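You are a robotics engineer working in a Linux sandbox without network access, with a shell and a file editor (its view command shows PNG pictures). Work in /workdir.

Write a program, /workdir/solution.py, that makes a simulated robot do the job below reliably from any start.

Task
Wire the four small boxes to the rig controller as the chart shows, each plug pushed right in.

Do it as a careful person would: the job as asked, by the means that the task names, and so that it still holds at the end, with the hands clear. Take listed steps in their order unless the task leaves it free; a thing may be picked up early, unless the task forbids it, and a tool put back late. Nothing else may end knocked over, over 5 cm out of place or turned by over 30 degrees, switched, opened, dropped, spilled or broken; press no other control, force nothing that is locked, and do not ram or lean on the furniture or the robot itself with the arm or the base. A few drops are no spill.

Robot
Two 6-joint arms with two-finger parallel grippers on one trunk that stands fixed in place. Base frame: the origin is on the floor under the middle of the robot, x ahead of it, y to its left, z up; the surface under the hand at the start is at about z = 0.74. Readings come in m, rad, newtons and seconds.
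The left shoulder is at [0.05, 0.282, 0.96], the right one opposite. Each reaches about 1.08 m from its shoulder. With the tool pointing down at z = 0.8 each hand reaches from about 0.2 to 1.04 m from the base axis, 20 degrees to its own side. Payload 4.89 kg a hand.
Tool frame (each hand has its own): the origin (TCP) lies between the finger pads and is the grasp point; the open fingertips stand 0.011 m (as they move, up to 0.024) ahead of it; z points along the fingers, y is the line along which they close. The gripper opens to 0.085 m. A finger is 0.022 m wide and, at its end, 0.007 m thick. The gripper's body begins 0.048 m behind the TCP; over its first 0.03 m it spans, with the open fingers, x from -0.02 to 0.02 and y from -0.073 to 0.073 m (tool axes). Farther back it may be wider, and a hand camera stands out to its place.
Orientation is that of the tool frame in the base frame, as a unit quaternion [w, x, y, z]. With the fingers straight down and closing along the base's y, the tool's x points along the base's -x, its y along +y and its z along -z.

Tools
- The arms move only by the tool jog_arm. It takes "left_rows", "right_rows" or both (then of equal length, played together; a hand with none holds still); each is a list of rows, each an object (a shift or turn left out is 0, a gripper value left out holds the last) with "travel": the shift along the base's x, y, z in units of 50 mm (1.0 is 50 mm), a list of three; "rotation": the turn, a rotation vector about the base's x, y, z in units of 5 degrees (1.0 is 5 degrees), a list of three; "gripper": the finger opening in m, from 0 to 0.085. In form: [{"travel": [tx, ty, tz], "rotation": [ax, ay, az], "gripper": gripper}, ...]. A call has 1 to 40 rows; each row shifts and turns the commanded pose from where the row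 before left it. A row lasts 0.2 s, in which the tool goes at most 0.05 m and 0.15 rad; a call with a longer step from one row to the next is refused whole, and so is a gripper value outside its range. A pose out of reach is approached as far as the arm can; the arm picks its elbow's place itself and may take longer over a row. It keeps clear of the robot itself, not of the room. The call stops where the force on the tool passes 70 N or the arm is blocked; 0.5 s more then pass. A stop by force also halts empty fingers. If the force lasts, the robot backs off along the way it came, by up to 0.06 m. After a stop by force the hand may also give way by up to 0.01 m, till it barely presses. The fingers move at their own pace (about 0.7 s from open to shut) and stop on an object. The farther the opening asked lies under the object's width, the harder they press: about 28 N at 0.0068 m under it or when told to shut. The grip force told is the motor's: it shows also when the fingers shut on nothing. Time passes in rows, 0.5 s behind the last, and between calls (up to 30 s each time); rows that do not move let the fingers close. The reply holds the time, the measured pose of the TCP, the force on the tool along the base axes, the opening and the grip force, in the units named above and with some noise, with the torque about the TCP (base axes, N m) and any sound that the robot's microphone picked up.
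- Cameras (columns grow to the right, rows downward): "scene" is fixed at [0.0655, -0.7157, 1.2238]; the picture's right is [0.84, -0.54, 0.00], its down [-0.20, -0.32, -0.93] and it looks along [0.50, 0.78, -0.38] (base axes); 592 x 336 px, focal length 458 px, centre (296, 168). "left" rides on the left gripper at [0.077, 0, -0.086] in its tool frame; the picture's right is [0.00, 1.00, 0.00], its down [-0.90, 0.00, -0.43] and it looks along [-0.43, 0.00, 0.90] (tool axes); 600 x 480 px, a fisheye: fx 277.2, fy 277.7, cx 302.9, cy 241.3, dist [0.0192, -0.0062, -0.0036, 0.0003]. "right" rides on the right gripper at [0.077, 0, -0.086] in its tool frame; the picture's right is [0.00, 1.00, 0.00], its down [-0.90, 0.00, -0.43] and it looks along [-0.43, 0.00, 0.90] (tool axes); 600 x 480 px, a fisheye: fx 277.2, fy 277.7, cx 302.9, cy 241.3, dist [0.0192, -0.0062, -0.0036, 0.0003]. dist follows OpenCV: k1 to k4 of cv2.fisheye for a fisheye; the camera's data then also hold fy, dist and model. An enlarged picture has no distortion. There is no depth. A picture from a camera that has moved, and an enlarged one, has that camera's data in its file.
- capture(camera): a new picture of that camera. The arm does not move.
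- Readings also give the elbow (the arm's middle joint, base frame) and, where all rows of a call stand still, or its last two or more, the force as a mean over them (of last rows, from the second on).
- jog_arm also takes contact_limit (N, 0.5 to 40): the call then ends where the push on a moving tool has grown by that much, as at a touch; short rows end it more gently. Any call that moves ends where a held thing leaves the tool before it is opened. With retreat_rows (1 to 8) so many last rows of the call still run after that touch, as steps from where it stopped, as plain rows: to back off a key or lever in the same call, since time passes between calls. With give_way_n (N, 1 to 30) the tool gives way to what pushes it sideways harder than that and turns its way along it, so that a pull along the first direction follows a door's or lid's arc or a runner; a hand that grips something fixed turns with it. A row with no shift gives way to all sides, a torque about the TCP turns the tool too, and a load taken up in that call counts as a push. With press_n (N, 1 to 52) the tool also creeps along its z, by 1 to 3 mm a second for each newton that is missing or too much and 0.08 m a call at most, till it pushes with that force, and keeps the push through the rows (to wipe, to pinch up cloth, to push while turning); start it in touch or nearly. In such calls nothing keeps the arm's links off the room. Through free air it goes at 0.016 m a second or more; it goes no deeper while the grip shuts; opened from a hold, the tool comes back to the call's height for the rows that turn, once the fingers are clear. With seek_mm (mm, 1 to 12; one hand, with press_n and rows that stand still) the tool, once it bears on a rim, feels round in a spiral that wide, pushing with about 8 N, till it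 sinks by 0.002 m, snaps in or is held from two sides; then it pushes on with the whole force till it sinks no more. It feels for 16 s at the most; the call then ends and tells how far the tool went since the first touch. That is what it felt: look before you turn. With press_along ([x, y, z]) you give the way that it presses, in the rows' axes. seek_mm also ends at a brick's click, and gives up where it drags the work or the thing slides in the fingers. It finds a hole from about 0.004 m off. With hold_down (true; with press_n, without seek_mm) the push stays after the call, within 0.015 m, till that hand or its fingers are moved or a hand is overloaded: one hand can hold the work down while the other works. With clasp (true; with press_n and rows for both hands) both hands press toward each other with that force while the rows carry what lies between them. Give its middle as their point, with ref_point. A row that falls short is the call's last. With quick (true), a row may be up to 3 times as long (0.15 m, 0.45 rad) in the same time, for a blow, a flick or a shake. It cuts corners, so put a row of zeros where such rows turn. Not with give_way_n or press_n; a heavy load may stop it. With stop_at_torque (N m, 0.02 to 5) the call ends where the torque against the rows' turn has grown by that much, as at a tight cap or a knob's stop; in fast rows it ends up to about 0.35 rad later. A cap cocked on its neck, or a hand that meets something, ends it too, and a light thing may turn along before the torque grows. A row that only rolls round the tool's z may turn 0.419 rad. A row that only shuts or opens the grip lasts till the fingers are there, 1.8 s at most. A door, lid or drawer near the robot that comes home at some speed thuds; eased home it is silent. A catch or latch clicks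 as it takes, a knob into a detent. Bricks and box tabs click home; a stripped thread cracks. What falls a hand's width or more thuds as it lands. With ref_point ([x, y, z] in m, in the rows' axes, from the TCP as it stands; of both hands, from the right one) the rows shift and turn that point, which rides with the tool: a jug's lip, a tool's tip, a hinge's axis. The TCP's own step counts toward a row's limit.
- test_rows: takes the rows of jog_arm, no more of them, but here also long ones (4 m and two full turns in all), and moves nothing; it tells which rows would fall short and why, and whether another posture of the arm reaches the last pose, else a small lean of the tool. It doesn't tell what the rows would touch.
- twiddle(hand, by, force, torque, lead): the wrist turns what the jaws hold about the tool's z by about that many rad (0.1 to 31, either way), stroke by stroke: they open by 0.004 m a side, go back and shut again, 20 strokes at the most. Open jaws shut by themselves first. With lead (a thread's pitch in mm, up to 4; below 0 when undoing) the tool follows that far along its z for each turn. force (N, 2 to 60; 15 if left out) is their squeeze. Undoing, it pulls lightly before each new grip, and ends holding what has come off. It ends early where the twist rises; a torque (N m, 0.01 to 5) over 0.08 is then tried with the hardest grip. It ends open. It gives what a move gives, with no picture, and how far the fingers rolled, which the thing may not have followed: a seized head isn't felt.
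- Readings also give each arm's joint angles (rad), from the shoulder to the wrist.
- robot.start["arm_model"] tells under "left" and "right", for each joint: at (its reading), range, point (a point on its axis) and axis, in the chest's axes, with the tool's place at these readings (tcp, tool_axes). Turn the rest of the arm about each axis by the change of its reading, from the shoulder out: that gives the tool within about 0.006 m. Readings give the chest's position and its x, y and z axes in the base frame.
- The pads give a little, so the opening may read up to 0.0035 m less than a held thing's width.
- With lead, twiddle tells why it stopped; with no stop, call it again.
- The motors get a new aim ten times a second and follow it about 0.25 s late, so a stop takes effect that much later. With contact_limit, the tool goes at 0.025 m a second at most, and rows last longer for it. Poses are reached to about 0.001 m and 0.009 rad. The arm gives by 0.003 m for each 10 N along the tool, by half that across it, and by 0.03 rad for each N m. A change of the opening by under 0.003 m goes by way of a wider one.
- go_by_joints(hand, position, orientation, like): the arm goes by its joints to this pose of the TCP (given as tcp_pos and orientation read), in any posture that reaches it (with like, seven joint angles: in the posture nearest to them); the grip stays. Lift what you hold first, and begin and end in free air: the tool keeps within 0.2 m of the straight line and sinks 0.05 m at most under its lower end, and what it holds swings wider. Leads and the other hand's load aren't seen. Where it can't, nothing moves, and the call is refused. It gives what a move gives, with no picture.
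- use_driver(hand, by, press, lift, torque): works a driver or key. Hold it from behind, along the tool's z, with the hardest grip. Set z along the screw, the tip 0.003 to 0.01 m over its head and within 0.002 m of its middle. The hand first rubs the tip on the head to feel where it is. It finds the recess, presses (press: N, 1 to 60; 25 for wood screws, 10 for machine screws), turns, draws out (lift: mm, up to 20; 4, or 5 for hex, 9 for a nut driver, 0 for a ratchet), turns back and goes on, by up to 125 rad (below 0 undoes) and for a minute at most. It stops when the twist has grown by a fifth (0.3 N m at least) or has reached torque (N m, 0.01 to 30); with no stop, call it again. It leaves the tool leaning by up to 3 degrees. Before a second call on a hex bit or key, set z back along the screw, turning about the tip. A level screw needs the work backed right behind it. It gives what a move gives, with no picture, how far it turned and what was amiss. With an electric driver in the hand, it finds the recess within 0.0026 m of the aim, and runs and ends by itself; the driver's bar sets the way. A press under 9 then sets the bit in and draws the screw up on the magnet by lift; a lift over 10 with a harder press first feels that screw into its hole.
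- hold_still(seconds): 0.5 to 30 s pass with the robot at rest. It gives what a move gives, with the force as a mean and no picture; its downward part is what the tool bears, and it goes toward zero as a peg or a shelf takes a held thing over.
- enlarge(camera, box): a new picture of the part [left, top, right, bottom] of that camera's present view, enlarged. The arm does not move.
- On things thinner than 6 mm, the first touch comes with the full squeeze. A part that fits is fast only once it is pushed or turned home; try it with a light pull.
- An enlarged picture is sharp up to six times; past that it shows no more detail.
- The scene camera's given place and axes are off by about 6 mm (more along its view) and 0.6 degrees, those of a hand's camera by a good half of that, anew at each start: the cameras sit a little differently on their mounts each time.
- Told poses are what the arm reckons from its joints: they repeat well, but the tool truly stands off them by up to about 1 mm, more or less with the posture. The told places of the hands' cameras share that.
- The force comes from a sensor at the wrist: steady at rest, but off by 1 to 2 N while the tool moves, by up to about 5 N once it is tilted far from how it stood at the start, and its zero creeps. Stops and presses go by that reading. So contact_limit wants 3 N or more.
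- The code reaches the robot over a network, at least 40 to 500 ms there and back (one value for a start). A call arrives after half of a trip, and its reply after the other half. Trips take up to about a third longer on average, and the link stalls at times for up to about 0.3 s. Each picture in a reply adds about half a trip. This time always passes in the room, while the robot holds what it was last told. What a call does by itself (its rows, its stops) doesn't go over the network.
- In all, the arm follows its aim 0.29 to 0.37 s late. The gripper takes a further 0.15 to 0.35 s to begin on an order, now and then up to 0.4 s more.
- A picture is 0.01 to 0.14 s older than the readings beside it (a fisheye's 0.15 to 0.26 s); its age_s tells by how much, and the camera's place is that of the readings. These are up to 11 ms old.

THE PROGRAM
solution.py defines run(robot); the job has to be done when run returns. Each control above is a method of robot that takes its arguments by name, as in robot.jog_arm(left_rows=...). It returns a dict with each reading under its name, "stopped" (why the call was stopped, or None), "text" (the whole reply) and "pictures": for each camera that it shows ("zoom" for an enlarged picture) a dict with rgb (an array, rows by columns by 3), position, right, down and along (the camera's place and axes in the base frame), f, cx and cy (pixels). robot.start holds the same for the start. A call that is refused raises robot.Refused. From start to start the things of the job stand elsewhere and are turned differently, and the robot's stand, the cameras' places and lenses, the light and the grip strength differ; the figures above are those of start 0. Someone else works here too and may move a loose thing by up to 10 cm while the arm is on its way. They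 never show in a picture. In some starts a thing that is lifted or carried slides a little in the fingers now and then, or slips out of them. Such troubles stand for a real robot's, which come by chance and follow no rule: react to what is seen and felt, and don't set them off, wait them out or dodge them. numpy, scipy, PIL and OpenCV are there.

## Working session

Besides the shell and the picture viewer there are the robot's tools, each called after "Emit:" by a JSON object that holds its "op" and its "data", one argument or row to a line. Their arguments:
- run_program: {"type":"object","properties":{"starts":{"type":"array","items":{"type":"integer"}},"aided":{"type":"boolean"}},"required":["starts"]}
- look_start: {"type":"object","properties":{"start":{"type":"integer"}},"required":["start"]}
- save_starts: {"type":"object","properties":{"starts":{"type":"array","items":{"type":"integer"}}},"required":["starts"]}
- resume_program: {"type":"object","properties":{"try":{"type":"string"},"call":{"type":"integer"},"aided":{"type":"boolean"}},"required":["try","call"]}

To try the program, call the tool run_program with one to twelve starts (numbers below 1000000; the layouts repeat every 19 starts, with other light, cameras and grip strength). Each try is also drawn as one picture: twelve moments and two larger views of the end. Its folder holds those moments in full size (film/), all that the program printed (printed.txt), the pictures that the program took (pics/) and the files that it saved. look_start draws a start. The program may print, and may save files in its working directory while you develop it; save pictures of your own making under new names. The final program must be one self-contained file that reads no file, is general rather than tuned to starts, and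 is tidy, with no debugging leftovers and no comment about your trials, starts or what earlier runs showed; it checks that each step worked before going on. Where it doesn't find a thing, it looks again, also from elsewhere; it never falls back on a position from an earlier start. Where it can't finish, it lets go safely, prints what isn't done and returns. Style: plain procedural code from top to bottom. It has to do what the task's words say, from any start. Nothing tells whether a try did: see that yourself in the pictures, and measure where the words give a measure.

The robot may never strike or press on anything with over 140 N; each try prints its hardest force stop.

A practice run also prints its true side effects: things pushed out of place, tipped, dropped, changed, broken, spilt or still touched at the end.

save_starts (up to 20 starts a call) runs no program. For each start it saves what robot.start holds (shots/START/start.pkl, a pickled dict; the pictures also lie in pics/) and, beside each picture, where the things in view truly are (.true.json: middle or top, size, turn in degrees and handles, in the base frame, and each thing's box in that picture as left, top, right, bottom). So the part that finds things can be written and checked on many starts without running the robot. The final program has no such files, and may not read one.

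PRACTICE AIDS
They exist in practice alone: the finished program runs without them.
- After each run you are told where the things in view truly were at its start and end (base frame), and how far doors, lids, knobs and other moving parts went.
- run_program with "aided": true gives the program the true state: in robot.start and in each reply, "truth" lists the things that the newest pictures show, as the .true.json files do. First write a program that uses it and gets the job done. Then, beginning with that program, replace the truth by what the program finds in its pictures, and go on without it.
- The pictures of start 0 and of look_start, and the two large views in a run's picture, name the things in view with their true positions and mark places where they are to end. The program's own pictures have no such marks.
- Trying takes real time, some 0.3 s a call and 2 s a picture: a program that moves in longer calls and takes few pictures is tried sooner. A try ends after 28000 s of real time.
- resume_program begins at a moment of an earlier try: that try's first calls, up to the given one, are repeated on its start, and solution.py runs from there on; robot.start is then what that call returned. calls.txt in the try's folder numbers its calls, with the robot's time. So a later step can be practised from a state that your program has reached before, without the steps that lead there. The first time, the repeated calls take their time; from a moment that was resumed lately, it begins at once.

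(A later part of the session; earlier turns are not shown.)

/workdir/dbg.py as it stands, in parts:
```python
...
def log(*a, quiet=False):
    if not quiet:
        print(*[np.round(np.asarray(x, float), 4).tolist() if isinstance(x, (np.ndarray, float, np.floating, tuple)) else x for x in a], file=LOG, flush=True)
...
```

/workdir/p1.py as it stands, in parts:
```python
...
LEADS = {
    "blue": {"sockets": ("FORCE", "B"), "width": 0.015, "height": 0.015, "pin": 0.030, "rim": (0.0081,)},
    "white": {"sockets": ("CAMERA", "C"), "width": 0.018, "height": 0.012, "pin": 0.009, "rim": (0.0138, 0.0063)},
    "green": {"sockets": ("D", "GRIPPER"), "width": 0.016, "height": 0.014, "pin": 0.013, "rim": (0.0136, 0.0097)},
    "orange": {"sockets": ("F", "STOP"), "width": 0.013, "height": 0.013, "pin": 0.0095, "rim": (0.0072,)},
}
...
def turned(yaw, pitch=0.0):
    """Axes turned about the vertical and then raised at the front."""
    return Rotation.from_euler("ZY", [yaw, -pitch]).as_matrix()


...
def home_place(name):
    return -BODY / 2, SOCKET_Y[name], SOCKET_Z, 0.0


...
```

Emit:
{"op": "run_program", "data": {
  "starts": [0,1,4,5,10,12,15,18],
  "aided": true
}}

```text
start 0: the program ran to its end; ended at 602 s after 366 calls; force stops 0; side effects: none; picture: runs/008_start0/film.png
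truly, at the start (base frame, m): blue lead middle [0.334, 0.149, 0.743]; blue plug middle [0.393, 0.248, 0.747], turned -52.0 degrees; blue plug middle [0.445, 0.182, 0.747], turned -52.0 degrees; white lead middle [0.305, 0.072, 0.744]; white plug middle [0.404, 0.114, 0.746], turned -89.0 degrees; white plug middle [0.403, 0.03, 0.746], turned -92.0 degrees; green lead middle [0.388, -0.026, 0.743]; green plug middle [0.484, -0.061, 0.747], turned -94.0 degrees; green plug middle [0.49, 0.023, 0.747], turned -94.0 degrees; orange lead middle [0.369, -0.135, 0.743]; orange plug middle [0.427, -0.224, 0.746], turned -123.0 degrees; orange plug middle [0.473, -0.154, 0.746], turned -123.0 degrees; wiring chart middle [0.782, 0.079, 0.873], turned -96.0 degrees; diffuser ring middle [0.448, -0.4, 0.746], turned -90.0 degrees; sensor barrel middle [0.448, -0.48, 0.761], turned -90.0 degrees; green light board middle [0.342, -0.402, 0.76], turned -90.0 degrees
truly, at the end (base frame, m): blue lead middle [0.42, 0.172, 0.767]; blue plug middle [0.517, 0.27, 0.78], turned -90.0 degrees; blue plug middle [0.517, 0.075, 0.78], turned -90.0 degrees; white lead middle [0.415, 0.114, 0.764]; white plug middle [0.506, 0.193, 0.78], turned -89.0 degrees; white plug middle [0.506, 0.035, 0.781], turned -90.0 degrees; green lead middle [0.415, -0.092, 0.764]; green plug middle [0.508, -0.163, 0.78], turned -90.0 degrees; green plug middle [0.508, -0.005, 0.78], turned -90.0 degrees; orange lead middle [0.416, -0.163, 0.762]; orange plug middle [0.507, -0.24, 0.78], turned -90.0 degrees; orange plug middle [0.507, -0.085, 0.781], turned -90.0 degrees; sensor barrel middle [0.448, -0.48, 0.761], turned -90.0 degrees; red light board middle [0.342, -0.498, 0.76], turned -90.0 degrees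; green light board middle [0.342, -0.402, 0.76], turned -90.0 degrees; diffuser ring middle [0.448, -0.4, 0.746], turned -90.0 degrees

start 1: the program ran to its end; ended at 863 s after 485 calls; force stops 0; side effects: none; picture: runs/008_start1/film.png
truly, at the start (base frame, m): blue lead middle [0.339, 0.259, 0.743]; blue plug middle [0.454, 0.245, 0.747], turned -118.0 degrees; blue plug middle [0.415, 0.171, 0.747], turned -118.0 degrees; white lead middle [0.387, 0.142, 0.743]; white plug middle [0.491, 0.121, 0.746], turned -125.0 degrees; white plug middle [0.444, 0.052, 0.746], turned -125.0 degrees; green lead middle [0.422, -0.091, 0.744]; green plug middle [0.528, -0.084, 0.747], turned -62.0 degrees; green plug middle [0.492, -0.007, 0.747], turned -63.0 degrees; orange lead middle [0.37, -0.179, 0.743]; orange plug middle [0.461, -0.233, 0.746], turned -97.0 degrees; orange plug middle [0.472, -0.148, 0.747], turned -99.0 degrees; sensor leaflet middle [0.717, -0.6, 0.873], turned -90.0 degrees; diffuser ring middle [0.498, -0.4, 0.746], turned -90.0 degrees; sensor barrel middle [0.498, -0.48, 0.761], turned -90.0 degrees; wiring chart middle [0.835, -0.031, 0.873], turned -82.0 degrees
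truly, at the end (base frame, m): blue lead middle [0.472, 0.171, 0.761]; blue plug middle [0.567, 0.27, 0.78], turned -90.0 degrees; blue plug middle [0.566, 0.075, 0.78], turned -90.0 degrees; white lead middle [0.464, 0.115, 0.767]; white plug middle [0.556, 0.193, 0.78], turned -89.0 degrees; white plug middle [0.556, 0.036, 0.781], turned -92.0 degrees; green lead middle [0.465, -0.084, 0.766]; green plug middle [0.558, -0.163, 0.78], turned -90.0 degrees; green plug middle [0.558, -0.005, 0.78], turned -89.0 degrees; orange lead middle [0.422, -0.094, 0.753]; orange plug middle [0.436, -0.205, 0.746], turned -139.0 degrees; orange plug middle [0.556, -0.085, 0.781], turned -90.0 degrees; blue light board middle [0.392, -0.45, 0.76], turned -90.0 degrees; green light board middle [0.392, -0.402, 0.76], turned -90.0 degrees; red light board middle [0.392, -0.498, 0.76], turned -90.0 degrees; sensor barrel middle [0.498, -0.48, 0.761], turned -90.0 degrees
Not done

start 4: the program ran to its end; ended at 668 s after 352 calls; force stops 0; side effects: none; picture: runs/008_start4/film.png
truly, at the start (base frame, m): blue lead middle [0.271, 0.312, 0.743]; blue plug middle [0.386, 0.302, 0.747], turned -116.0 degrees; blue plug middle [0.349, 0.227, 0.747], turned -116.0 degrees; white lead middle [0.347, 0.072, 0.743]; white plug middle [0.412, 0.156, 0.746], turned -61.0 degrees; white plug middle [0.452, 0.082, 0.746], turned -61.0 degrees; green lead middle [0.377, -0.038, 0.743]; green plug middle [0.483, -0.058, 0.747], turned -78.0 degrees; green plug middle [0.465, 0.024, 0.747], turned -78.0 degrees; orange lead middle [0.378, -0.191, 0.743]; orange plug middle [0.479, -0.225, 0.746], turned -85.0 degrees; orange plug middle [0.472, -0.141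, 0.746], turned -85.0 degrees; wiring chart middle [0.777, 0.025, 0.873], turned -99.0 degrees; diffuser ring middle [0.448, -0.35, 0.746], turned -90.0 degrees; door lever middle [0.972, 0.611, 1.021], turned to -0.0 degrees (shut 0.0, open 40.0); sensor barrel middle [0.448, -0.43, 0.761], turned -90.0 degrees
truly, at the end (base frame, m): blue lead middle [0.421, 0.222, 0.764]; blue plug middle [0.517, 0.32, 0.78], turned -90.0 degrees; blue plug middle [0.517, 0.125, 0.78], turned -90.0 degrees; white lead middle [0.415, 0.163, 0.765]; white plug middle [0.506, 0.243, 0.781], turned -90.0 degrees; white plug middle [0.506, 0.085, 0.78], turned -90.0 degrees; green lead middle [0.415, -0.034, 0.765]; green plug middle [0.508, -0.113, 0.78], turned -90.0 degrees; green plug middle [0.508, 0.045, 0.781], turned -90.0 degrees; orange lead middle [0.414, -0.113, 0.767]; orange plug middle [0.507, -0.19, 0.78], turned -90.0 degrees; orange plug middle [0.506, -0.035, 0.781], turned -90.0 degrees; sensor barrel middle [0.448, -0.43, 0.761], turned -90.0 degrees; blue light board middle [0.342, -0.4, 0.76], turned -90.0 degrees; green light board middle [0.342, -0.352, 0.76], turned -90.0 degrees; diffuser ring middle [0.448, -0.35, 0.746], turned -90.0 degrees
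truly, parts that move: door lever turns from 0 (shut) to 40 (open) degrees: -0 at the start, -0 to -0 on the way, -0 at the end

start 5: the program ran to its end; ended at 667 s after 378 calls; force stops 0; side effects: none; picture: runs/008_start5/film.png
truly, at the start (base frame, m): blue lead middle [0.287, 0.239, 0.743]; blue plug middle [0.353, 0.335, 0.747], turned -56.0 degrees; blue plug middle [0.4, 0.265, 0.747], turned -56.0 degrees; white lead middle [0.31, 0.032, 0.743]; white plug middle [0.404, 0.081, 0.746], turned -86.0 degrees; white plug middle [0.41, -0.003, 0.746], turned -86.0 degrees; green lead middle [0.282, -0.006, 0.744]; green plug middle [0.383, -0.048, 0.747], turned -88.0 degrees; green plug middle [0.379, 0.037, 0.747], turned -90.0 degrees; orange lead middle [0.261, -0.155, 0.743]; orange plug middle [0.366, -0.178, 0.746], turned -79.0 degrees; orange plug middle [0.35, -0.096, 0.746], turned -79.0 degrees; wiring chart middle [0.723, 0.074, 0.873], turned -85.0 degrees; diffuser ring middle [0.398, -0.35, 0.746], turned -90.0 degrees; sensor barrel middle [0.398, -0.43, 0.761], turned -90.0 degrees; green light board middle [0.292, -0.352, 0.76], turned -90.0 degrees
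truly, at the end (base frame, m): blue lead middle [0.379, 0.222, 0.77]; blue plug middle [0.467, 0.125, 0.78], turned -90.0 degrees; blue plug middle [0.467, 0.32, 0.78], turned -90.0 degrees; white lead middle [0.366, 0.165, 0.759]; white plug middle [0.456, 0.243, 0.781], turned -90.0 degrees; white plug middle [0.453, 0.086, 0.779], turned -92.0 degrees; green lead middle [0.365, -0.034, 0.767]; green plug middle [0.458, -0.113, 0.78], turned -90.0 degrees; green plug middle [0.458, 0.045, 0.781], turned -90.0 degrees; orange lead middle [0.365, -0.113, 0.765]; orange plug middle [0.456, -0.19, 0.781], turned -90.0 degrees; orange plug middle [0.457, -0.035, 0.78], turned -90.0 degrees; sensor barrel middle [0.398, -0.43, 0.761], turned -90.0 degrees; red light board middle [0.292, -0.448, 0.76], turned -90.0 degrees; sensor leaflet middle [0.617, -0.55, 0.873], turned -90.0 degrees; diffuser ring middle [0.398, -0.35, 0.746], turned -90.0 degrees

start 10: the program ran to its end; ended at 370 s after 239 calls; force stops 0; side effects: none; picture: runs/008_start10/film.png
truly, at the start (base frame, m): blue lead middle [0.379, 0.3, 0.743]; blue plug middle [0.476, 0.362, 0.747], turned -77.0 degrees; blue plug middle [0.494, 0.28, 0.747], turned -81.0 degrees; white lead middle [0.399, 0.196, 0.743]; white plug middle [0.505, 0.184, 0.746], turned -120.0 degrees; white plug middle [0.462, 0.112, 0.746], turned -120.0 degrees; green lead middle [0.39, -0.02, 0.743]; green plug middle [0.497, -0.037, 0.747], turned -76.0 degrees; green plug middle [0.477, 0.044, 0.747], turned -76.0 degrees; orange lead middle [0.438, -0.215, 0.743]; orange plug middle [0.544, -0.21, 0.746], turned -64.0 degrees; orange plug middle [0.508, -0.135, 0.746], turned -64.0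 degrees; wiring chart middle [0.848, 0.094, 0.873], turned -100.0 degrees; diffuser ring middle [0.498, -0.35, 0.746], turned -90.0 degrees; green light board middle [0.392, -0.352, 0.76], turned -90.0 degrees; sensor barrel middle [0.498, -0.43, 0.761], turned -90.0 degrees
truly, at the end (base frame, m): blue lead middle [0.44, 0.194, 0.753]; blue plug middle [0.476, 0.346, 0.747], turned -29.0 degrees; blue plug middle [0.567, 0.125, 0.78], turned -90.0 degrees; white lead middle [0.439, 0.114, 0.755]; white plug middle [0.51, 0.179, 0.746], turned -83.0 degrees; white plug middle [0.556, 0.085, 0.781], turned -90.0 degrees; green lead middle [0.465, -0.033, 0.766]; green plug middle [0.558, -0.113, 0.781], turned -90.0 degrees; green plug middle [0.558, 0.045, 0.781], turned -90.0 degrees; orange lead middle [0.374, -0.238, 0.743]; orange plug middle [0.502, -0.211, 0.746], turned -67.0 degrees; orange plug middle [0.402, -0.156, 0.747], turned -64.0 degrees; red light board middle [0.392, -0.448, 0.76], turned -90.0 degrees; blue light board middle [0.392, -0.4, 0.76], turned -90.0 degrees; sensor barrel middle [0.498, -0.43, 0.761], turned -90.0 degrees; green light board middle [0.392, -0.352, 0.76], turned -90.0 degrees
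Not done: a plug can't be found.

start 12: the program ran to its end; ended at 975 s after 478 calls; force stops 0; side effects: none; picture: runs/008_start12/film.png
truly, at the start (base frame, m): blue lead middle [0.297, 0.234, 0.742]; blue plug middle [0.399, 0.289, 0.747], turned -83.0 degrees; blue plug middle [0.41, 0.205, 0.748], turned -83.0 degrees; white lead middle [0.409, 0.208, 0.743]; white plug middle [0.506, 0.27, 0.746], turned -99.0 degrees; white plug middle [0.494, 0.187, 0.746], turned -99.0 degrees; green lead middle [0.397, 0.043, 0.743]; green plug middle [0.496, 0.0, 0.747], turned -90.0 degrees; green plug middle [0.496, 0.084, 0.747], turned -91.0 degrees; orange lead middle [0.359, -0.026, 0.744]; orange plug middle [0.465, -0.039, 0.746], turned -73.0 degrees; orange plug middle [0.441, 0.042, 0.747], turned -74.0 degrees; wiring chart middle [0.809, 0.174, 0.873], turned -89.0 degrees; diffuser ring middle [0.498, -0.3, 0.746], turned -90.0 degrees; green light board middle [0.392, -0.302, 0.76], turned -90.0 degrees
truly, at the end (base frame, m): blue lead middle [0.47, 0.272, 0.766]; blue plug middle [0.567, 0.37, 0.78], turned -90.0 degrees; blue plug middle [0.567, 0.175, 0.78], turned -90.0 degrees; white lead middle [0.471, 0.193, 0.765]; white plug middle [0.556, 0.293, 0.781], turned -90.0 degrees; white plug middle [0.556, 0.135, 0.781], turned -90.0 degrees; green lead middle [0.432, 0.028, 0.752]; green plug middle [0.459, -0.109, 0.747], turned -140.0 degrees; green plug middle [0.558, 0.095, 0.781], turned -90.0 degrees; orange lead middle [0.424, 0.038, 0.757]; orange plug middle [0.425, -0.055, 0.747], turned -139.0 degrees; orange plug middle [0.557, 0.015, 0.781], turned -90.0 degrees; red light board middle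 [0.392, -0.398, 0.76], turned -90.0 degrees; camera module middle [0.383, -0.475, 0.751], turned -85.0 degrees; blue light board middle [0.392, -0.35, 0.76], turned -90.0 degrees; sensor barrel middle [0.498, -0.38, 0.761], turned -90.0 degrees
Not done

start 15: the program ran to its end; ended at 649 s after 365 calls; force stops 0; side effects: none; picture: runs/008_start15/film.png
truly, at the start (base frame, m): blue lead middle [0.304, 0.14, 0.744]; blue plug middle [0.412, 0.18, 0.747], turned -93.0 degrees; blue plug middle [0.411, 0.094, 0.747], turned -91.0 degrees; white lead middle [0.36, 0.198, 0.743]; white plug middle [0.465, 0.216, 0.746], turned -103.0 degrees; white plug middle [0.445, 0.134, 0.746], turned -103.0 degrees; green lead middle [0.363, -0.036, 0.743]; green plug middle [0.455, -0.092, 0.747], turned -98.0 degrees; green plug middle [0.468, -0.009, 0.747], turned -98.0 degrees; orange lead middle [0.262, -0.088, 0.743]; orange plug middle [0.347, -0.153, 0.746], turned -104.0 degrees; orange plug middle [0.368, -0.071, 0.747], turned -105.0 degrees; wiring chart middle [0.764, 0.005, 0.873], turned -96.0 degrees; sensor leaflet middle [0.667, -0.6, 0.873], turned -90.0 degrees; diffuser ring middle [0.448, -0.4, 0.746], turned -90.0 degrees; sensor barrel middle [0.448, -0.48, 0.761], turned -90.0 degrees
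truly, at the end (base frame, m): blue lead middle [0.421, 0.173, 0.763]; blue plug middle [0.517, 0.27, 0.78], turned -90.0 degrees; blue plug middle [0.517, 0.075, 0.78], turned -90.0 degrees; white lead middle [0.415, 0.115, 0.767]; white plug middle [0.506, 0.193, 0.781], turned -90.0 degrees; white plug middle [0.506, 0.035, 0.781], turned -91.0 degrees; green lead middle [0.417, -0.078, 0.765]; green plug middle [0.508, -0.163, 0.78], turned -90.0 degrees; green plug middle [0.508, -0.005, 0.781], turned -90.0 degrees; orange lead middle [0.414, -0.162, 0.767]; orange plug middle [0.507, -0.24, 0.781], turned -90.0 degrees; orange plug middle [0.506, -0.085, 0.781], turned -90.0 degrees; sensor barrel middle [0.448, -0.48, 0.761], turned -90.0 degrees; blue light board middle [0.343, -0.45, 0.76], turned -90.0 degrees; green light board middle [0.343, -0.402, 0.76], turned -90.0 degrees; red light board middle [0.343, -0.498, 0.76], turned -90.0 degrees

start 18: the program ran to its end; ended at 485 s after 302 calls; force stops 0; side effects: none; picture: runs/008_start18/film.png
truly, at the start (base frame, m): blue lead middle [0.416, 0.256, 0.743]; blue plug middle [0.525, 0.295, 0.747], turned -92.0 degrees; blue plug middle [0.522, 0.211, 0.747], turned -92.0 degrees; white lead middle [0.36, 0.105, 0.743]; white plug middle [0.459, 0.144, 0.746], turned -92.0 degrees; white plug middle [0.456, 0.06, 0.746], turned -92.0 degrees; green lead middle [0.442, 0.04, 0.745]; green plug middle [0.501, 0.011, 0.747], turned -120.0 degrees; green plug middle [0.542, 0.084, 0.747], turned -120.0 degrees; orange lead middle [0.382, -0.215, 0.743]; orange plug middle [0.467, -0.279, 0.746], turned -104.0 degrees; orange plug middle [0.487, -0.198, 0.746],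 turned -104.0 degrees; wiring chart middle [0.861, -0.088, 0.873], turned -90.0 degrees; diffuser ring middle [0.498, -0.4, 0.746], turned -90.0 degrees; sensor barrel middle [0.498, -0.48, 0.761], turned -90.0 degrees; green light board middle [0.392, -0.402, 0.76], turned -90.0 degrees
truly, at the end (base frame, m): blue lead middle [0.47, 0.173, 0.767]; blue plug middle [0.567, 0.27, 0.78], turned -90.0 degrees; blue plug middle [0.567, 0.075, 0.78], turned -90.0 degrees; white lead middle [0.465, 0.114, 0.764]; white plug middle [0.556, 0.193, 0.781], turned -90.0 degrees; white plug middle [0.556, 0.035, 0.781], turned -91.0 degrees; green lead middle [0.484, -0.114, 0.77]; green plug middle [0.558, -0.163, 0.781], turned -91.0 degrees; green plug middle [0.558, -0.005, 0.781], turned -90.0 degrees; orange lead middle [0.467, -0.146, 0.769]; orange plug middle [0.556, -0.24, 0.781], turned -90.0 degrees; orange plug middle [0.556, -0.085, 0.781], turned -90.0 degrees; blue light board middle [0.392, -0.45, 0.76], turned -90.0 degrees; red light board middle [0.392, -0.498, 0.76], turned -90.0 degrees; green light board middle [0.392, -0.402, 0.76], turned -90.0 degrees; sensor barrel middle [0.498, -0.48, 0.761], turned -90.0 degrees
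```

```bash
cd /workdir
cut -c1-250 runs/008_start0/log.txt | sed 's/the left tool went since the first touch/went/; s/the right tool went since the first touch/went/; s/stopped in row/st/' | head -120
```

```text
rough [0.5285, 0.012, -0.005, 0.7565]
rig left 10 [-5.5597, 2.9563, -0.6467, 7.0202, 1.1744, 1.5741, 0.5019, 2.93, 2.3654, -6.3437] [0.3354, 1.5859]
   origin [0.5229, 0.015, 0.7394]
rig right 11 [-7.3927, 2.3943, -0.2332, 7.3975, -0.5824, -0.6363, 2.3215, 2.8013, 3.1308, -2.3144] [0.4055, 1.1698]
   origin [0.5211, 0.0144, 0.7398]
survey 0 76.2 b[(-138,229,40),(-86,162,40)]L309 w[(-120,100,5),(-118,14,0)]L314 g[(-36,8,-5),(-44,-75,-5)]L304 o[(-52,-169,-35),(-98,-239,-35)]L306
   cross white 38 over blue 52 -1 [0.0, 0.9609]
   cross white 18 over blue 75 1 [0.0, 1.0]
   plan 9773 cost 2.0246
MOVE green 1 [-0.1559, -0.0365, 0.007, 0.0]
   hover green [-0.0404, -0.076, 0.007, -0.0873] match 0.8849 clutter True tilt 6.0
      true-hover [1.6, 0.9, 0.2] 1.0 tilt 90 thick 14
      shut [-0.0497, -0.0759, 0.0312] 0.016 27.8 [-0.4, -0.5, 1.2]
survey 1 110.1 b[(-137,229,40),(-86,162,35)]L309 w[(-120,100,0),(-120,16,-10)]L313 g[(-42,4,-5),(-116,-57,-10)]L303 o[(-48,-171,-35),(-98,-239,-35)]L310
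   cross white 39 over blue 51 -1 [0.0, 0.8452]
   cross white 18 over blue 75 1 [0.0, 1.0]
   plan 186 cost 0.6635
MOVE green 0 in
   hover green [-0.0394, 0.0043, 0.007, -0.0698] match 0.8654 clutter False tilt 6.0
      true-hover [0.8, 0.6, 0.2] -0.0 tilt 90 thick 14
      shut [-0.0479, 0.0046, 0.0258] 0.016 27.9 [-0.7, -0.6, 0.2]
      true-held [0.9, -0.3, 0.5] 0.0 tilt 90 thick 14
      jog 134.6 [-0.0231, -0.0198, 0.0603] F [-1.7, 0.0, 0.3] 0.016 ['went: [0.0093, 0.0003, 0.0012]', 'heard: snap', 'st 3 (right hand): it sank and bears again, or is held from two sides; the command
      short [-1.381, -0.224, -1.4714]
   gap D [-0.5, 0.5] match 0.8211
      true-home [1.3, 0.6, 1.2] 0.0 tilt 88 thick 16
survey 2 145.3 b[(-138,229,40),(-86,162,40)]L309 w[(-120,100,0),(-120,16,-10)]L313 g['in',(-88,-77,-15)]L307 o[(-50,-169,-35),(-98,-239,-35)]L308
   cross white 39 over blue 51 -1 [0.0, 1.0]
   cross white 18 over blue 75 1 [0.0, 0.9488]
   plan 3019 cost 1.7139
MOVE orange 0 [-0.1576, -0.1938, 0.0065, 0.0]
   hover orange [-0.0494, -0.1693, 0.0065, -0.5934] match 0.8394 clutter False tilt 6.0
      true-hover [0.4, 1.3, -0.3] 1.0 tilt 90 thick 13
      shut [-0.0558, -0.1645, 0.0257] 0.0131 27.9 [-0.1, -1.1, 2.1]
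      jog 169.9 [-0.1653, -0.1936, 0.0259] F [0.7, -0.4, 1.5] 0.0131 ['st 12 (right hand): the force on the tool changed by as much as was asked; the commanded pose now ']
survey 3 178.1 b[(-137,229,40),(-86,162,40)]L309 w[(-120,100,0),(-122,16,-10)]L311 g['in',(-90,-77,-15)]L305 o[(-159,-195,0),(-110,-243,10)]L306
   cross white 39 over blue 51 -1 [0.0, 1.0]
   cross white 18 over blue 75 1 [0.0, 1.0]
   plan 77 cost 0.5884
MOVE blue 1 in
   hover blue [-0.0855, 0.1606, 0.0075, 0.6458] match 0.8036 clutter False tilt 6.0
      true-hover [0.3, 0.4, 0.1] 1.0 tilt 90 thick 15
      shut [-0.0919, 0.156, 0.026] 0.0147 28.0 [-0.2, 0.1, 1.9]
      true-held [-0.5, -0.1, 1.1] 0.0 tilt 90 thick 15
      jog 212.8 [-0.0228, 0.0601, 0.0597] F [-2.7, 0.4, 0.5] 0.0147 ['went: [0.0187, 0.0003, 0.0009]', 'heard: snap', 'st 3 (left hand): it sank and bears again, or is held from two sides; the commanded
      short [-1.1105, -0.0622, -1.2175]
   gap B [0.5, 0.5] match 0.7779
      true-home [0.2, 0.0, 0.6] 0.0 tilt 89 thick 16
survey 4 223.5 b[(-134,225,55),'in']L311 w[(-124,86,10),(-120,12,0)]L311 g['in',(-88,-79,-15)]L308 o[(-159,-197,0),(-110,-245,10)]L307
   cross blue 50 over white 27 -1 [0.8582, 0.0]
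   plan 40 cost 0.5573
MOVE orange 1 in
   hover orange [-0.1073, -0.2433, 0.0065, 0.1745] match 0.8783 clutter False tilt 6.0
      true-hover [1.1, 1.0, -0.3] 0.0 tilt 90 thick 13
      shut [-0.1153, -0.2448, 0.0261] 0.0128 28.1 [0.0, -1.4, 0.5]
      true-held [1.0, -0.2, 0.1] 0.0 tilt 90 thick 14
      jog 253.9 [-0.0229, -0.2547, 0.0603] F [-2.0, -1.2, 0.6] 0.0128 ['went: [0.0077, 0.0002, 0.0006]', 'heard: snap', 'st 3 (right hand): it sank and bears again, or is held from two sides; the comma
      short [-1.226, -0.823, -0.71]
   gap STOP [0.5, -0.5] match 0.7353
      true-home [1.5, 1.1, 0.2] 0.0 tilt 89 thick 15
survey 5 265.8 b[(-134,227,55),'in']L311 w[(-124,88,10),(-120,14,5)]L312 g['in',(-88,-77,-15)]L307 o[(-132,-169,40),'in']L311
   cross blue 50 over white 27 -1 [0.4411, 0.0]
   plan 514 cost 1.5975
MOVE green 1 [-0.136, -0.065, 0.007, 0.0]
   hover green [-0.0853, -0.0778, 0.007, -0.2269] match 0.8414 clutter False tilt 6.0
      true-hover [1.5, 0.3, 0.2] 0.0 tilt 90 thick 14
      shut [-0.0929, -0.076, 0.0255] 0.016 28.3 [-0.1, -0.3, 0.8]
      jog 287.3 [-0.1435, -0.0655, 0.0255] F [1.2, -0.9, 1.4] 0.016 ['st 9 (right hand): the force on the tool changed by as much as was asked; the commanded pose now l']
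      match white [-0.3475, -0.0895] 0.6775
survey 6 295.6 b[(-134,227,55),'in']L311 w[(-124,88,10),(-347,-89,80)]L342 g['in',(-114,-81,-35)]L310 o[(-132,-169,40),'in']L312
   cross blue 50 over white 26 -1 [0.4506, 0.0]
   plan 233 cost 1.2764
MOVE orange 0 [-0.136, -0.2105, 0.0065, 0.0]
   hover orange [-0.1304, -0.1687, 0.0065, 0.7505] match 0.8572 clutter False tilt 6.0
      true-hover [1.3, -0.2, -0.3] 0.0 tilt 90 thick 13
      shut [-0.1375, -0.1738, 0.0256] 0.0128 28.0 [0.2, -0.1, 0.6]
survey 7 324.0 b[(-134,227,55),'in']L311 w[(-124,88,10),(-120,14,5)]L312 g['in',(-114,-81,-35)]L310 o[(-128,-197,35),'in']L312
   cross blue 50 over white 27 -1 [0.4181, 0.0]
   cross green 65 over white 75 -1 [0.0, 0.5518]
   cross white 94 over green 42 1 [0.608, 0.0]
   plan 2582 cost 10.954
MOVE white 0 in
   hover white [-0.1229, 0.0874, 0.006, 0.1745] match 0.8436 clutter False tilt 6.0
      true-hover [-0.4, 0.0, 0.6] 0.0 tilt 90 thick 12
      shut [-0.1309, 0.0857, 0.0264] 0.0179 27.2 [-0.4, -0.1, 0.5]
      true-held [-0.8, -0.3, 1.2] 0.0 tilt 90 thick 13
      jog 357.9 [-0.0226, 0.1782, 0.0614] F [-2.2, -0.6, 0.0] 0.0179 ['went: [0.0076, 0.0001, 0.0011]', 'heard: snap', 'st 3 (left hand): it sank and bears again, or is held from two sides; the commande
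      short [-1.4801, -0.162, -0.9487]
   gap CAMERA [1.5, 0.5] match 0.7559
      true-home [-0.1, 0.0, 1.6] 0.0 tilt 88 thick 14
survey 8 369.2 b[(-108,247,60),'in']L314 w['in',(-102,8,-45)]L313 g['in',(-114,-83,-35)]L308 o[(-128,-199,35),'in']L312
   cross blue 38 over white 53 -1 [0.9987, 0.0]
   plan 189 cost 2.5356
MOVE blue 0 in
   hover blue [-0.1085, 0.2448, 0.0075, 0.9948] match 0.8051 clutter False tilt 6.0
      true-hover [1.2, 0.1, 0.1] -0.0 tilt 90 thick 15
      shut [-0.1133, 0.2379, 0.0269] 0.0147 27.8 [-0.8, -0.2, 0.4]
      true-held [1.3, 0.1, 0.8] 1.0 tilt 90 thick 16
      jog 399.9 [-0.023, 0.2553, 0.0603] F [-2.2, 0.1, -0.6] 0.0147 ['went: [0.0136, -0.0001, 0.001]', 'heard: snap', 'st 3 (left hand): it sank and bears again, or is held from two sides; the commanded
      short [-1.4771, 0.237, -0.9457]
   gap FORCE [-0.5, 1.0] match 0.7657
      true-home [0.6, -0.5, 0.6] 0.0 tilt 89 thick 16
survey 9 411.8 b['in','in']L317 w['in',(-100,8,-45)]L314 g['in',(-114,-83,-35)]L309 o[(-128,-199,35),'in']L313
   cross blue 48 over white 40 -1 [0.7939, 0.0]
   plan 72 cost 2.7164
MOVE green 1 [-0.166, -0.085, 0.007, 0.0]
   hover green [-0.1112, -0.0824, 0.007, -0.5585] match 0.8526 clutter False tilt 6.0
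      true-hover [0.9, 1.7, 0.2] -0.0 tilt 90 thick 14
      shut [-0.118, -0.0786, 0.0258] 0.016 27.6 [-0.9, -0.8, 0.8]
      jog 437.2 [-0.1741, -0.0851, 0.0274] F [-0.9, -1.0, 1.1] 0.016 ['st 11 (right hand): the force on the tool changed by as much as was asked; the commanded pose now ']
survey 10 445.2 b['in','in']L318 w['in',(-100,8,-45)]L317 g['in',(-163,-95,-45)]L309 o[(-128,-197,35),'in']L312
   cross blue 48 over white 40 -1 [0.3114, 0.0]
   plan 70 cost 1.8516
MOVE orange 0 in
   hover orange [-0.1256, -0.1962, 0.0065, 0.6458] match 0.8484 clutter False tilt 6.0
      true-hover [1.7, 0.2, -0.3] 0.0 tilt 90 thick 13
      shut [-0.1324, -0.2005, 0.0256] 0.0128 27.6 [0.5, 0.3, -0.3]
      true-held [0.9, 0.2, 0.5] 0.0 tilt 90 thick 13
      jog 475.3 [-0.0229, -0.0996, 0.0599] F [-1.3, -1.1, 0.0] 0.0128 ['went: [0.0075, -0.0001, 0.0006]', 'heard: snap', 'st 3 (right hand): it sank and bears again, or is held from two sides; the comm
      short [-1.0793, -0.4235, -0.8002]
```

```bash
cd /workdir && cat > summ.py <<'E'
import sys,re
# compact view of a log: summ.py run [from survey] [to survey]
L=open(sys.argv[1]+'/log.txt').read().splitlines()
lo=int(sys.argv[2]) if len(sys.argv)>2 else 0; hi=int(sys.argv[3]) if len(sys.argv)>3 else 99
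n=-1; out=''
for l in L:
    w=l.split()
    if w[0]=='survey':
        n=int(w[1])
        if lo<=n<=hi: out+='\n'+w[1]+' '+re.sub(r"L3[01]\d",'',' '.join(w[3:])).replace("'",'')
        continue
    if not lo<=n<=hi: continue
    if w[0]=='cross': out+=f" {w[1][0]}>{w[3][0]}{int(w[5]):+d}"
    elif w[0]=='plan': out+=f" c{float(w[3]):.1f}"
    elif w[0]=='MOVE': out+=f" => {w[1][0]}{w[2]}"+('' if w[3]=='in' else '@%d,%d'%(float(w[3][1:-1])*1000,float(w[4][:-1])*1000))
    elif w[0]=='hover':
        m=float(w[w.index('match')+1])
        if m<0.7: out+=f' HOV{m:.2f}'
        if 'True' in w: out+=' high'
    elif w[0]=='shut': out+=' o%.1f'%(float(w[4])*1000)
    elif w[0]=='true-held':
        v=[float(x) for x in re.findall(r'-?\d+\.?\d*',l)]
        if max(map(abs,v[:3]))>2 or abs(v[3])>1 or v[4]<89: out+=' HELD'+l.split('held')[1]
    elif w[0]=='jog':
        if 'snap' in l: out+=' snap'
        elif 'changed by as much' in l: out+=' touch(z%.0f)'%(float(w[4][:-1])*1000)
        else: out+=' JOG'+l[l.index('F'):][:150].replace('the left tool went since the first touch','went').replace('the right tool went since the first touch','went')
    elif w[0]=='short':
        if float(w[1][1:-1])>-0.3: out+=' short'+w[1][1:-1]
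    elif w[0]=='gap': out+=' gap'+w[2][1:-1]+('' if float(w[-1])>0.6 else '(m%s)'%w[-1][:4])
    elif w[0] in('match','socket'): out+=' {'+l.strip()+'}'
    elif w[0] not in ('true-hover','true-home','rough','rig','origin'): out+=' '+l.strip()
print(out)
E
for s in 1 12 10; do python summ.py runs/008_start$s; done
```

```text
0 b[(-128,235,-25),(-167,160,-30)] w[(-141,42,155),(-128,34,-35)]L35 g[(-84,-23,30),(-48,-101,25)] o[(-102,-163,-10),(-112,-247,-5)] g>o+31 o>o+70 c3.2 => o0@-141,-141 high o13.3 touch(z30)
1 b[(-130,235,-30),(-169,162,-30)] w[(-80,104,-35),(-128,34,-35)] g[(-86,-23,25),(-82,-111,10)] o[(-145,-141,0),(-114,-245,-10)] b>o+40 b>o+33 w>o+103 g>o+27 o>o+71 c6.1 => g0 o16.0 snap gap0.0
2 b[(-128,235,-25),(-167,160,-30)] w[(-80,104,-35),(-128,34,-35)] g[in,(-64,-111,5)] o[(-132,-137,-25),(-112,-247,-15)] b>o+40 b>o+41 b>o+31 g>o+23 o>o+74 c9.4 => g1@-76,-145 o16.3
3 b[(-130,235,-25),(-167,160,-30)] w[(-82,104,-35),(-128,34,-35)] g[in,(-72,-147,-10)] o[(-143,-151,-40),(-114,-245,-20)] w>o+102 g>o+24 o>o+75 c5.2 => o1@-143,-216 o12.9 {match white [-0.1415, 0.0425] 0.6537}
4 b[(-130,235,-30),(-167,160,-30)] w[(-128,34,-35),(-141,42,155)]L36 g[in,(-70,-147,-15)] o[(-137,-149,-40),(-145,-215,-10)] g>o+25 o>o+76 c6.0 => w0@-171,87 o17.9
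5 b[(-128,235,-25),(-167,160,-30)] w[(-80,104,-35),(-151,66,-20)]L109 g[in,(-70,-147,-15)] o[(-138,-149,-40),(-143,-217,-10)] g>o+25 o>o+76 c5.6 => g0@-99,-1 high o16.0 JOGF [0.5, -0.3, 0.2] 0.016 ['heard: pop'] {socket D 0.0}
6 b[(-128,235,-25),(-167,160,-30)] w[(-80,104,-35),(-151,66,-20)]L109 g[(-102,-1,10),(-70,-145,-15)] o[(-138,-147,-30),(-145,-215,-10)] g>o+33 o>o+74 c2.6 => b1 high o15.2 JOGF [-1.9, 0.2, 0.3] 0.0148 ['went: [0.0079, 0.0003, 0.0017]', 'stopped in row 3 (left hand): it sank and bears agai short4.2335 snap gap0.0 {socket D 0.0}
7 b[(-114,221,45),in] w[(-82,104,-35),(-149,66,-20)] g[(-102,-3,10),(-70,-145,-15)] o[(-138,-147,-30),(-145,-215,-10)] b>o+35 b>o+87 g>o+32 o>o+73 c2.9 => w0 o17.9 snap gap2.0 {socket D 0.0}
8 b[(-68,251,50),in] w[in,(-136,48,-45)] g[(-102,-3,10),(-70,-145,-15)] o[(-134,-149,-30),(-143,-217,-10)] b>o+35 g>o+33 o>o+74 c1.8 => b0 touch(z26) o14.8 HELD [-0.4, 0.4, 2.0] 0.0 tilt 80 thick 28 JOGF [-3.0, -0.2, 0.4] 0.0148 ['went: [0.0094, 0.0001, 0.0038]', 'stopped in row 3 (left hand): it sank and bears aga short18.4618 JOGF [-30.4, 1.3, 1.8] 0.0148 [] short10.7618 c3.0 {socket FORCE 0.0} {socket D 0.0}
9 b[(-145,172,45),in] w[in,(-138,50,-50)] g[(-100,-1,10),(-70,-145,-15)] o[(-134,-149,-30),(-145,-215,-10)] b>o+77 g>o+33 o>o+74 c5.2 => w0@-167,235 o17.9 JOGF [-0.2, -0.1, 0.1] 0.0179 ['heard: pop'] touch(z26) {socket FORCE 0.0} {socket CAMERA 0.0} {socket D 0.0}
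10 b[(-143,172,40),in] w[(-163,240,10),(-130,62,-55)] g[(-102,-1,10),(-70,-145,-15)] o[(-136,-147,-30),(-145,-215,-10)] b>o+77 g>o+33 o>o+74 c3.1 => b0 o15.2 HELD [-0.4, 0.2, 1.5] 1.0 tilt 86 thick 20 JOGF [-2.8, 0.3, 1.3] 0.0152 ['went: [0.015, 0.0, 0.0005]', 'stopped in row 3 (left hand): it sank and bears again, o short12.5708 snap gap0.0 {socket CAMERA 0.0} {socket D 0.0}
11 b[in,in] w[(-161,240,15),(-132,70,-30)] g[(-100,-1,10),(-70,-145,-15)] o[(-134,-149,-30),(-145,-215,-10)] g>o+33 o>o+73 c4.4 => g0 o16.0 snap gap0.0 {socket CAMERA 0.0}
12 b[in,in] w[(-161,240,15),(-130,70,-25)] g[in,(-68,-147,-15)] o[(-136,-147,-35),(-145,-217,-15)] g>o+25 o>o+75 c7.9 => g0@-127,-41 high o16.0 JOGF [0.2, -0.3, 0.2] 0.016 ['heard: pop'] {socket CAMERA 0.0} {socket D 0.0}
13 b[in,in] w[(-161,240,15),(-132,70,-30)] g[(-128,-39,5),(-72,-143,-15)] o[(-134,-147,-25),(-143,-217,-15)] g>o+40 o>o+76 c5.0 => w0 o17.9 snap gap1.5 {socket D 0.0}
14 b[in,in] w[in,(-126,66,-40)] g[(-128,-39,5),(-72,-143,-15)] o[(-134,-147,-25),(-143,-217,-15)] w>o+40 g>o+40 o>o+76 c5.7 => b1@-76,130 high o15.2 JOGF [0.3, -0.4, 0.3] 0.0152 ['heard: pop'] {socket B 0.0} {socket D 0.0}
15 b[in,(-64,124,-20)] w[in,(-126,66,-40)] g[(-128,-39,5),(-72,-143,-15)] o[(-134,-147,-25),(-143,-217,-15)] w>o+59 g>o+40 o>o+76 c2.4 => w1 o17.9 snap gap2.0 {socket B 0.0} {socket D 0.0}
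16 b[in,(-64,124,-20)] w[in,in] g[(-128,-39,5),(-72,-143,-15)] o[(-134,-147,-25),(-143,-217,-15)] w>o+79 g>o+40 o>o+76 c2.4 => b1 o14.8 snap short-0.1188 gap0.5 {socket D 0.0}
17 b[in,in] w[in,in] g[(-128,-39,5),(-72,-143,-15)] o[(-134,-147,-25),(-145,-215,-15)] w>o+57 g>o+41 o>o+76 c2.6 => g0 o16.0 snap gap0.0
18 b[in,in] w[in,in] g[in,(-70,-145,-15)] o[(-134,-147,-35),(-143,-217,-15)] w>o+57 g>o+26 o>o+76 c5.0 => g1 o16.0 snap gap1.5
19 b[in,in] w[in,in] g[in,in] o[(-102,-205,-60),(-143,-215,-25)] w>o+57 g>o+34 o>o+66 c0.9 => o0 o12.9 HELD [-1.0, -0.0, 1.6] -1.0 tilt 84 thick 19 snap gap1.5

0 b[(-183,172,10),(-173,88,5)] w[(-66,154,-5),(-76,70,-10)] g[(-80,-31,0),(-80,-117,-5)] o[(-132,-73,15),(-108,-155,15)] b>o+52 o>o+59 c6.0 => w1@-155,29 o18.3
1 b[(-183,172,5),(-175,90,5)] w[(-66,152,5),(-102,10,-35)] g[(-80,-31,0),(-80,-115,0)] o[(-132,-73,15),(-110,-155,15)] b>o+52 o>o+59 c3.8 => g0@-169,-30 high o15.9
2 b[(-183,172,10),(-175,88,0)] w[(-66,152,5),(-104,12,-30)] g[(-155,-17,10),(-80,-113,-5)] o[(-134,-75,15),(-108,-155,15)] b>o+52 o>o+54 c0.7 => o1 o13.3 snap gap0.0
3 b[(-183,172,10),(-175,88,0)] w[(-66,152,5),(-104,12,-30)] g[(-151,-15,15),(-80,-113,-5)] o[(-124,-81,55),in] b>o+52 o>o+81 c1.8 => g1 high o15.9 snap gap1.0
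4 b[(-183,172,10),(-175,88,0)] w[(-66,150,5),(-100,10,-30)] g[(-137,-13,55),in] o[(-130,-87,70),in] b>o+52 o>o+55 c4.2 => b1 high o15.1 JOGF [-2.6, -0.2, -0.2] 0.0148 ['went: [0.0113, -0.0004, 0.0014]', 'stopped in row 3 (left hand): it sank and bears a short5.7007 snap gap-0.5
5 b[(-167,180,60),in] w[(-66,152,5),(-100,10,-30)] g[(-137,-11,60),in] o[(-130,-87,70),in] b>o+48 b>o+73 b>o+90 o>o+55 c4.3 => b0 o15.1 JOGF [-3.1, -0.3, 0.3] 0.0148 ['went: [0.0103, -0.0003, 0.0015]', 'stopped in row 3 (left hand): it sank and bears ag short2.3606 snap gap-0.5
6 b[in,in] w[(-66,152,5),(-102,10,-35)] g[(-137,-11,60),in] o[(-130,-87,70),in] b>o+27 o>o+55 c4.5 => w0 o18.3 snap gap1.0
7 b[in,in] w[in,(-96,14,-55)] g[(-137,-11,60),in] o[(-130,-87,70),in] b>o+43 o>o+55 c1.9 => o0 o12.8 snap gap0.0
8 b[in,in] w[in,(-96,12,-55)] g[(-137,-13,60),in] o[in,in] b>o+43 o>o+62 c2.0 => g0@-136,-53 o15.9 JOGF [-0.9, 0.3, -0.3] 0.0235 ['heard: thud']
9 b[in,in] w[in,(-96,12,-55)] g[(-114,-39,40),in] o[in,in] b>o+43 o>o+62 c1.6 => g0@-166,-73 o15.9 JOGF [-0.9, 0.3, 0.0] 0.0235 ['heard: thud']
10 b[in,in] w[in,(-96,12,-55)] g[(-68,-95,-10),in] o[in,in] b>o+43 o>o+62 c5.3 => o0@-76,-130 high o13.3 JOGF [-0.5, 0.1, -0.1] 0.0133 ['heard: pop'] {socket F 0.0}
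11 b[in,in] w[in,(-94,10,-55)] g[(-68,-97,-15),in] o[(-74,-129,25),in] b>o+42 o>o+55 c6.4 => g1@-97,-202 high o15.9 JOGF [-0.7, -0.2, 0.3] 0.0159 ['heard: pop'] {socket GRIPPER 0.0} {socket F 0.0}
12 b[in,in] w[in,(-94,10,-55)] g[(-66,-101,-5),(-100,-203,-5)] o[(-72,-129,25),in] b>o+42 o>o+75 c5.1 => w1 HOV0.70 o18.0 snap gap1.0 {socket GRIPPER 0.0} {socket F 0.0}
13 b[in,in] w[in,in] g[(-66,-101,-5),(-100,-201,0)] o[(-74,-129,25),in] b>o+45 o>o+75 c5.4 => g1 high o15.9 snap gap1.0 {socket F 0.0}
14 b[in,in] w[in,in] g[(-68,-99,-15),in] o[(-70,-129,30),in] b>o+45 o>o+58 c6.7 => o1@-129,-234 HOV0.67 o13.3 JOGF [-1.0, 0.2, -0.4] 0.0133 ['heard: pop'] touch(z26) {socket F 0.0} {socket STOP 0.0}
15 b[in,in] w[in,in] g[(-70,-97,-15),in] o[(-76,-127,10),(-130,-235,-5)] b>o+45 o>o+43 c4.8 => o1 o13.3 snap short-0.2785 gap0.0 {socket F 0.0}
16 b[in,in] w[in,in] g[(-68,-99,-15),in] o[(-74,-131,20),in] b>o+45 o>o+55 c6.8 => g1@-127,-224 high o15.9 JOGF [-0.7, -0.2, 0.0] 0.0159 ['heard: pop'] {socket GRIPPER 0.0} {socket F 0.0}
17 b[in,in] w[in,in] g[(-68,-103,0),(-128,-225,-5)] o[(-86,-137,25),in] b>o+45 o>o+80 c5.9 => o1@-175,-182 HOV0.67 o13.3 JOGF [-0.9, -0.4, 0.0] 0.0133 ['heard: pop'] touch(z26) {socket GRIPPER 0.0} {socket F 0.0} {socket STOP 0.0}
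18 b[in,in] w[in,in] g[(-74,-105,-5),(-126,-225,-20)] o[(-102,-133,-10),(-177,-183,-5)] b>o+45 o>o+41 o>o+67 c2.7 => g0 high o15.9 snap gap0.0 {socket GRIPPER 0.0} {socket F 0.0} {socket STOP 0.0}
19 b[in,in] w[in,in] g[in,(-116,-223,-50)] o[(-90,-129,-55),(-147,-171,-50)] b>o+45 o>o+42 o>o+68 c1.9 => o0 o13.3 snap short1.338 gap0.0

0 b[(-108,295,15),(-90,213,10)] ? g[(-102,-21,15),(-82,-103,15)] ? {match orange [-0.0655, -0.1995] 0.6573} {match orange [-0.0295, -0.2735] 0.6006}
1 b[(-107,296,15),(-89,214,10)] w[(-68,118,-30),(-107,45,-30)] g[(-99,-21,15),(-81,-103,15)] o[(-66,-199,25),(-30,-272,30)]L117 c1.2 => g1@-159,-66 high o16.1 {match white [-0.1095, 0.0465] 0.4925} {match orange [-0.0295, -0.2735] 0.5406}
2 b[(-108,295,15),(-90,213,10)] ? g[(-104,-17,-5),(-161,-65,0)] ? {match orange [-0.0655, -0.1995] 0.6501} {match orange [-0.0295, -0.2735] 0.5923}
3 b[(-107,296,15),(-89,214,10)] w[(-64,116,-30),(-107,45,-30)] g[(-103,-17,-5),(-161,-65,0)] o[(-66,-199,25),(-30,-272,30)]L115 c0.1 => g0 high o16.1 HELD [2.1, 0.4, -0.3] 0.0 tilt 90 thick 14 snap gap-0.5 {match white [-0.1095, 0.0465] 0.6569} {match white [-0.1235, 0.0545] 0.5343} {match orange [-0.0295, -0.2735] 0.5392}
4 b[(-108,295,15),(-90,213,10)] ? g[in,(-128,-99,-40)] ? {match orange [-0.0655, -0.1995] 0.6709} {match orange [-0.0275, -0.2735] 0.6086}
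5 b[(-107,296,15),(-89,214,10)] w[(-68,118,-30),(-107,45,-30)] g[in,(-125,-101,-40)] o[(-66,-199,25),(-28,-272,25)]L119 c1.2 => o0@-177,-227 o13.2 {match white [-0.1095, 0.0465] 0.6292} {match white [-0.1235, 0.0545] 0.5096} {match orange [-0.1875, -0.2295] 0.6738}
6 b[(-108,295,15),(-90,213,10)] ? g[in,(-128,-99,-40)] o[(-173,-221,25),(-187,-229,-145)]L36
7 b[(-107,296,15),(-89,214,10)] w[(-68,118,-30),(-107,45,-30)] g[in,(-125,-101,-40)] o[(-171,-221,25),(-185,-229,-145)]L36 c0.5 => g1 high o16.1 snap gap1.0 {match white [-0.1095, 0.0465] 0.5015} {match orange [-0.1875, -0.2295] 0.6989}
8 b[(-108,295,15),(-90,213,10)] ? g[in,in] o[(-173,-221,25),(-187,-229,-145)]L36 {match orange [-0.1855, -0.2295] 0.6941}
9 b[(-107,296,15),(-89,214,10)] w[(-64,116,-30),(-107,45,-30)] g[in,in] o[(-171,-221,25),(-185,-229,-145)]L36 c0.4 => w1 HOV0.66 o18.0 snap gap2.5 {match white [-0.0235, 0.0205] 0.4465} {match orange [-0.1735, -0.2195] 0.4771}
10 b[(-108,297,15),(-90,215,10)] ? g[in,in] ? {match orange [-0.1875, -0.2295] 0.6701}
11 b[(-109,296,15),(-89,216,10)] w[(-60,114,5),in] g[in,in] o[(-173,-221,25),(-187,-229,-145)]L37 c0.4 => b1 high o15.1 JOGF [-2.3, 1.7, -1.6] 0.0149 ['went: [0.0084, -0.0002, 0.0015]', 'stopped in row 3 (left hand): it sank and bears ag short3.6428 snap gap0.5 {socket B 0.7147} {match white [-0.0235, 0.0205] 0.4309} {match orange [-0.1935, -0.2255] 0.3777}
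12 b[(-104,275,65),in] ? g[in,in] ? {socket B 0.5131} {match blue [-0.1115, 0.2585] 0.6803} {match white [-0.0295, 0.0145] 0.4827} {match orange [-0.1715, -0.2195] 0.6864} {match orange [-0.1855, -0.2275] 0.6084}
13 b[(-103,274,60),(-111,258,-110)]L36 ? g[in,in] o[(-171,-219,25),(-185,-227,-145)]L36 {match white [-0.0215, 0.0265] 0.434} {match orange [-0.1755, -0.2195] 0.4464}
14 b[(-102,277,60),in] ? g[in,in] ?
```

```bash
cd /workdir && sed -i "s/out+=f\" {w\[1\]\[0\]}>{w\[3\]\[0\]}{int(w\[5\]):+d}\"/out+=f\" {w[1][0]}>{w[4][0]}{int(w[6]):+d}\"/" summ.py && cat > t_trans.py <<'E'
import re,glob,sys,numpy as np,cv2,pickle
exec(open('p1.py').read())
rows=[]
for f in sorted(sum([glob.glob(f'runs/{r}_*/log.txt') for r in sys.argv[1:]],[])):
    prev=None; mv=None; ok=True
    for l in open(f):
        w=l.split()
        if w[0]=='survey':
            cur={}
            for t in w[3:]:
                if t=='?': continue
                L=int(t.split('L')[1])
                if 280<L<335:
                    c=[k for k in LEADS if k[0]==t[0]][0]
                    cur[c]=[np.array(home_place(LEADS[c]['sockets'][i]))[[0,1,3]]*[1000,1000,1] if e=='in' else np.array(e,float) for i,e in enumerate(eval(t[1:t.index('L')]))]
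            if prev and mv and mv[0] in prev and mv[0] in cur and ok:
                c,e,p=mv; a,b=prev[c],cur[c]
                pl=lambda q:q[0]==-16
                if p is None and pl(b[e]) and not pl(a[1-e]): rows.append(('other',c,1-e,b[e],a[1-e],b[1-e],f))
                if p is not None:
                    rows.append(('laid'+('P' if pl(a[1-e]) else ''),c,e,b[1-e],p,b[e],f))
                    if not pl(a[1-e]): rows.append(('otherL',c,1-e,p,a[1-e],b[1-e],f))
            prev=cur; mv=None; ok=True
        elif w[0]=='MOVE': mv=(w[1],int(w[2]),None if w[3]=='in' else np.array([float(w[3][1:-1])*1000,float(w[4][:-1])*1000,np.degrees(float(w[6][:-1]))]))
out=[]
for k,c,e,fx,a,b,f in rows:
    s=1 if e==0 else -1
    def rel(q):
        d=(q[:2]-fx[:2])@turned(np.radians(fx[2]))[:2,:2]
        return np.array([d[0],d[1]*s,(q[2]-fx[2])*s])
    out.append((k,c,rel(a),rel(b)))
pickle.dump(out,open('trans.pkl','wb'))
im=np.full((900,900,3),255,np.uint8)
px=lambda q:(int(100+q[1]*2.8),int(300-q[0]*2.8))
for v in range(-200,101,50): cv2.line(im,px((v,-30)),px((v,280)),(220,220,220)); cv2.putText(im,str(v),px((v,-30)),0,0.5,0)
for v in range(0,281,50): cv2.line(im,px((100,v)),px((-210,v)),(220,220,220)); cv2.putText(im,str(v),px((-208,v)),0,0.5,0)
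for k,c,a,b in out:
    col={'other':(255,0,0),'otherL':(0,160,0),'laid':(0,0,255),'laidP':(200,0,200)}[k]
    cv2.line(im,px(a),px(b),col,1); cv2.circle(im,px(b),3,col,-1)
    cv2.putText(im,f'{c[0]}{a[2]:.0f}>{b[2]:.0f}',px(b+[2,2,0]),0,0.35,col)
cv2.imwrite('v/a.png',im); print(len(out))
E
python t_trans.py 008
```

```text
88
```

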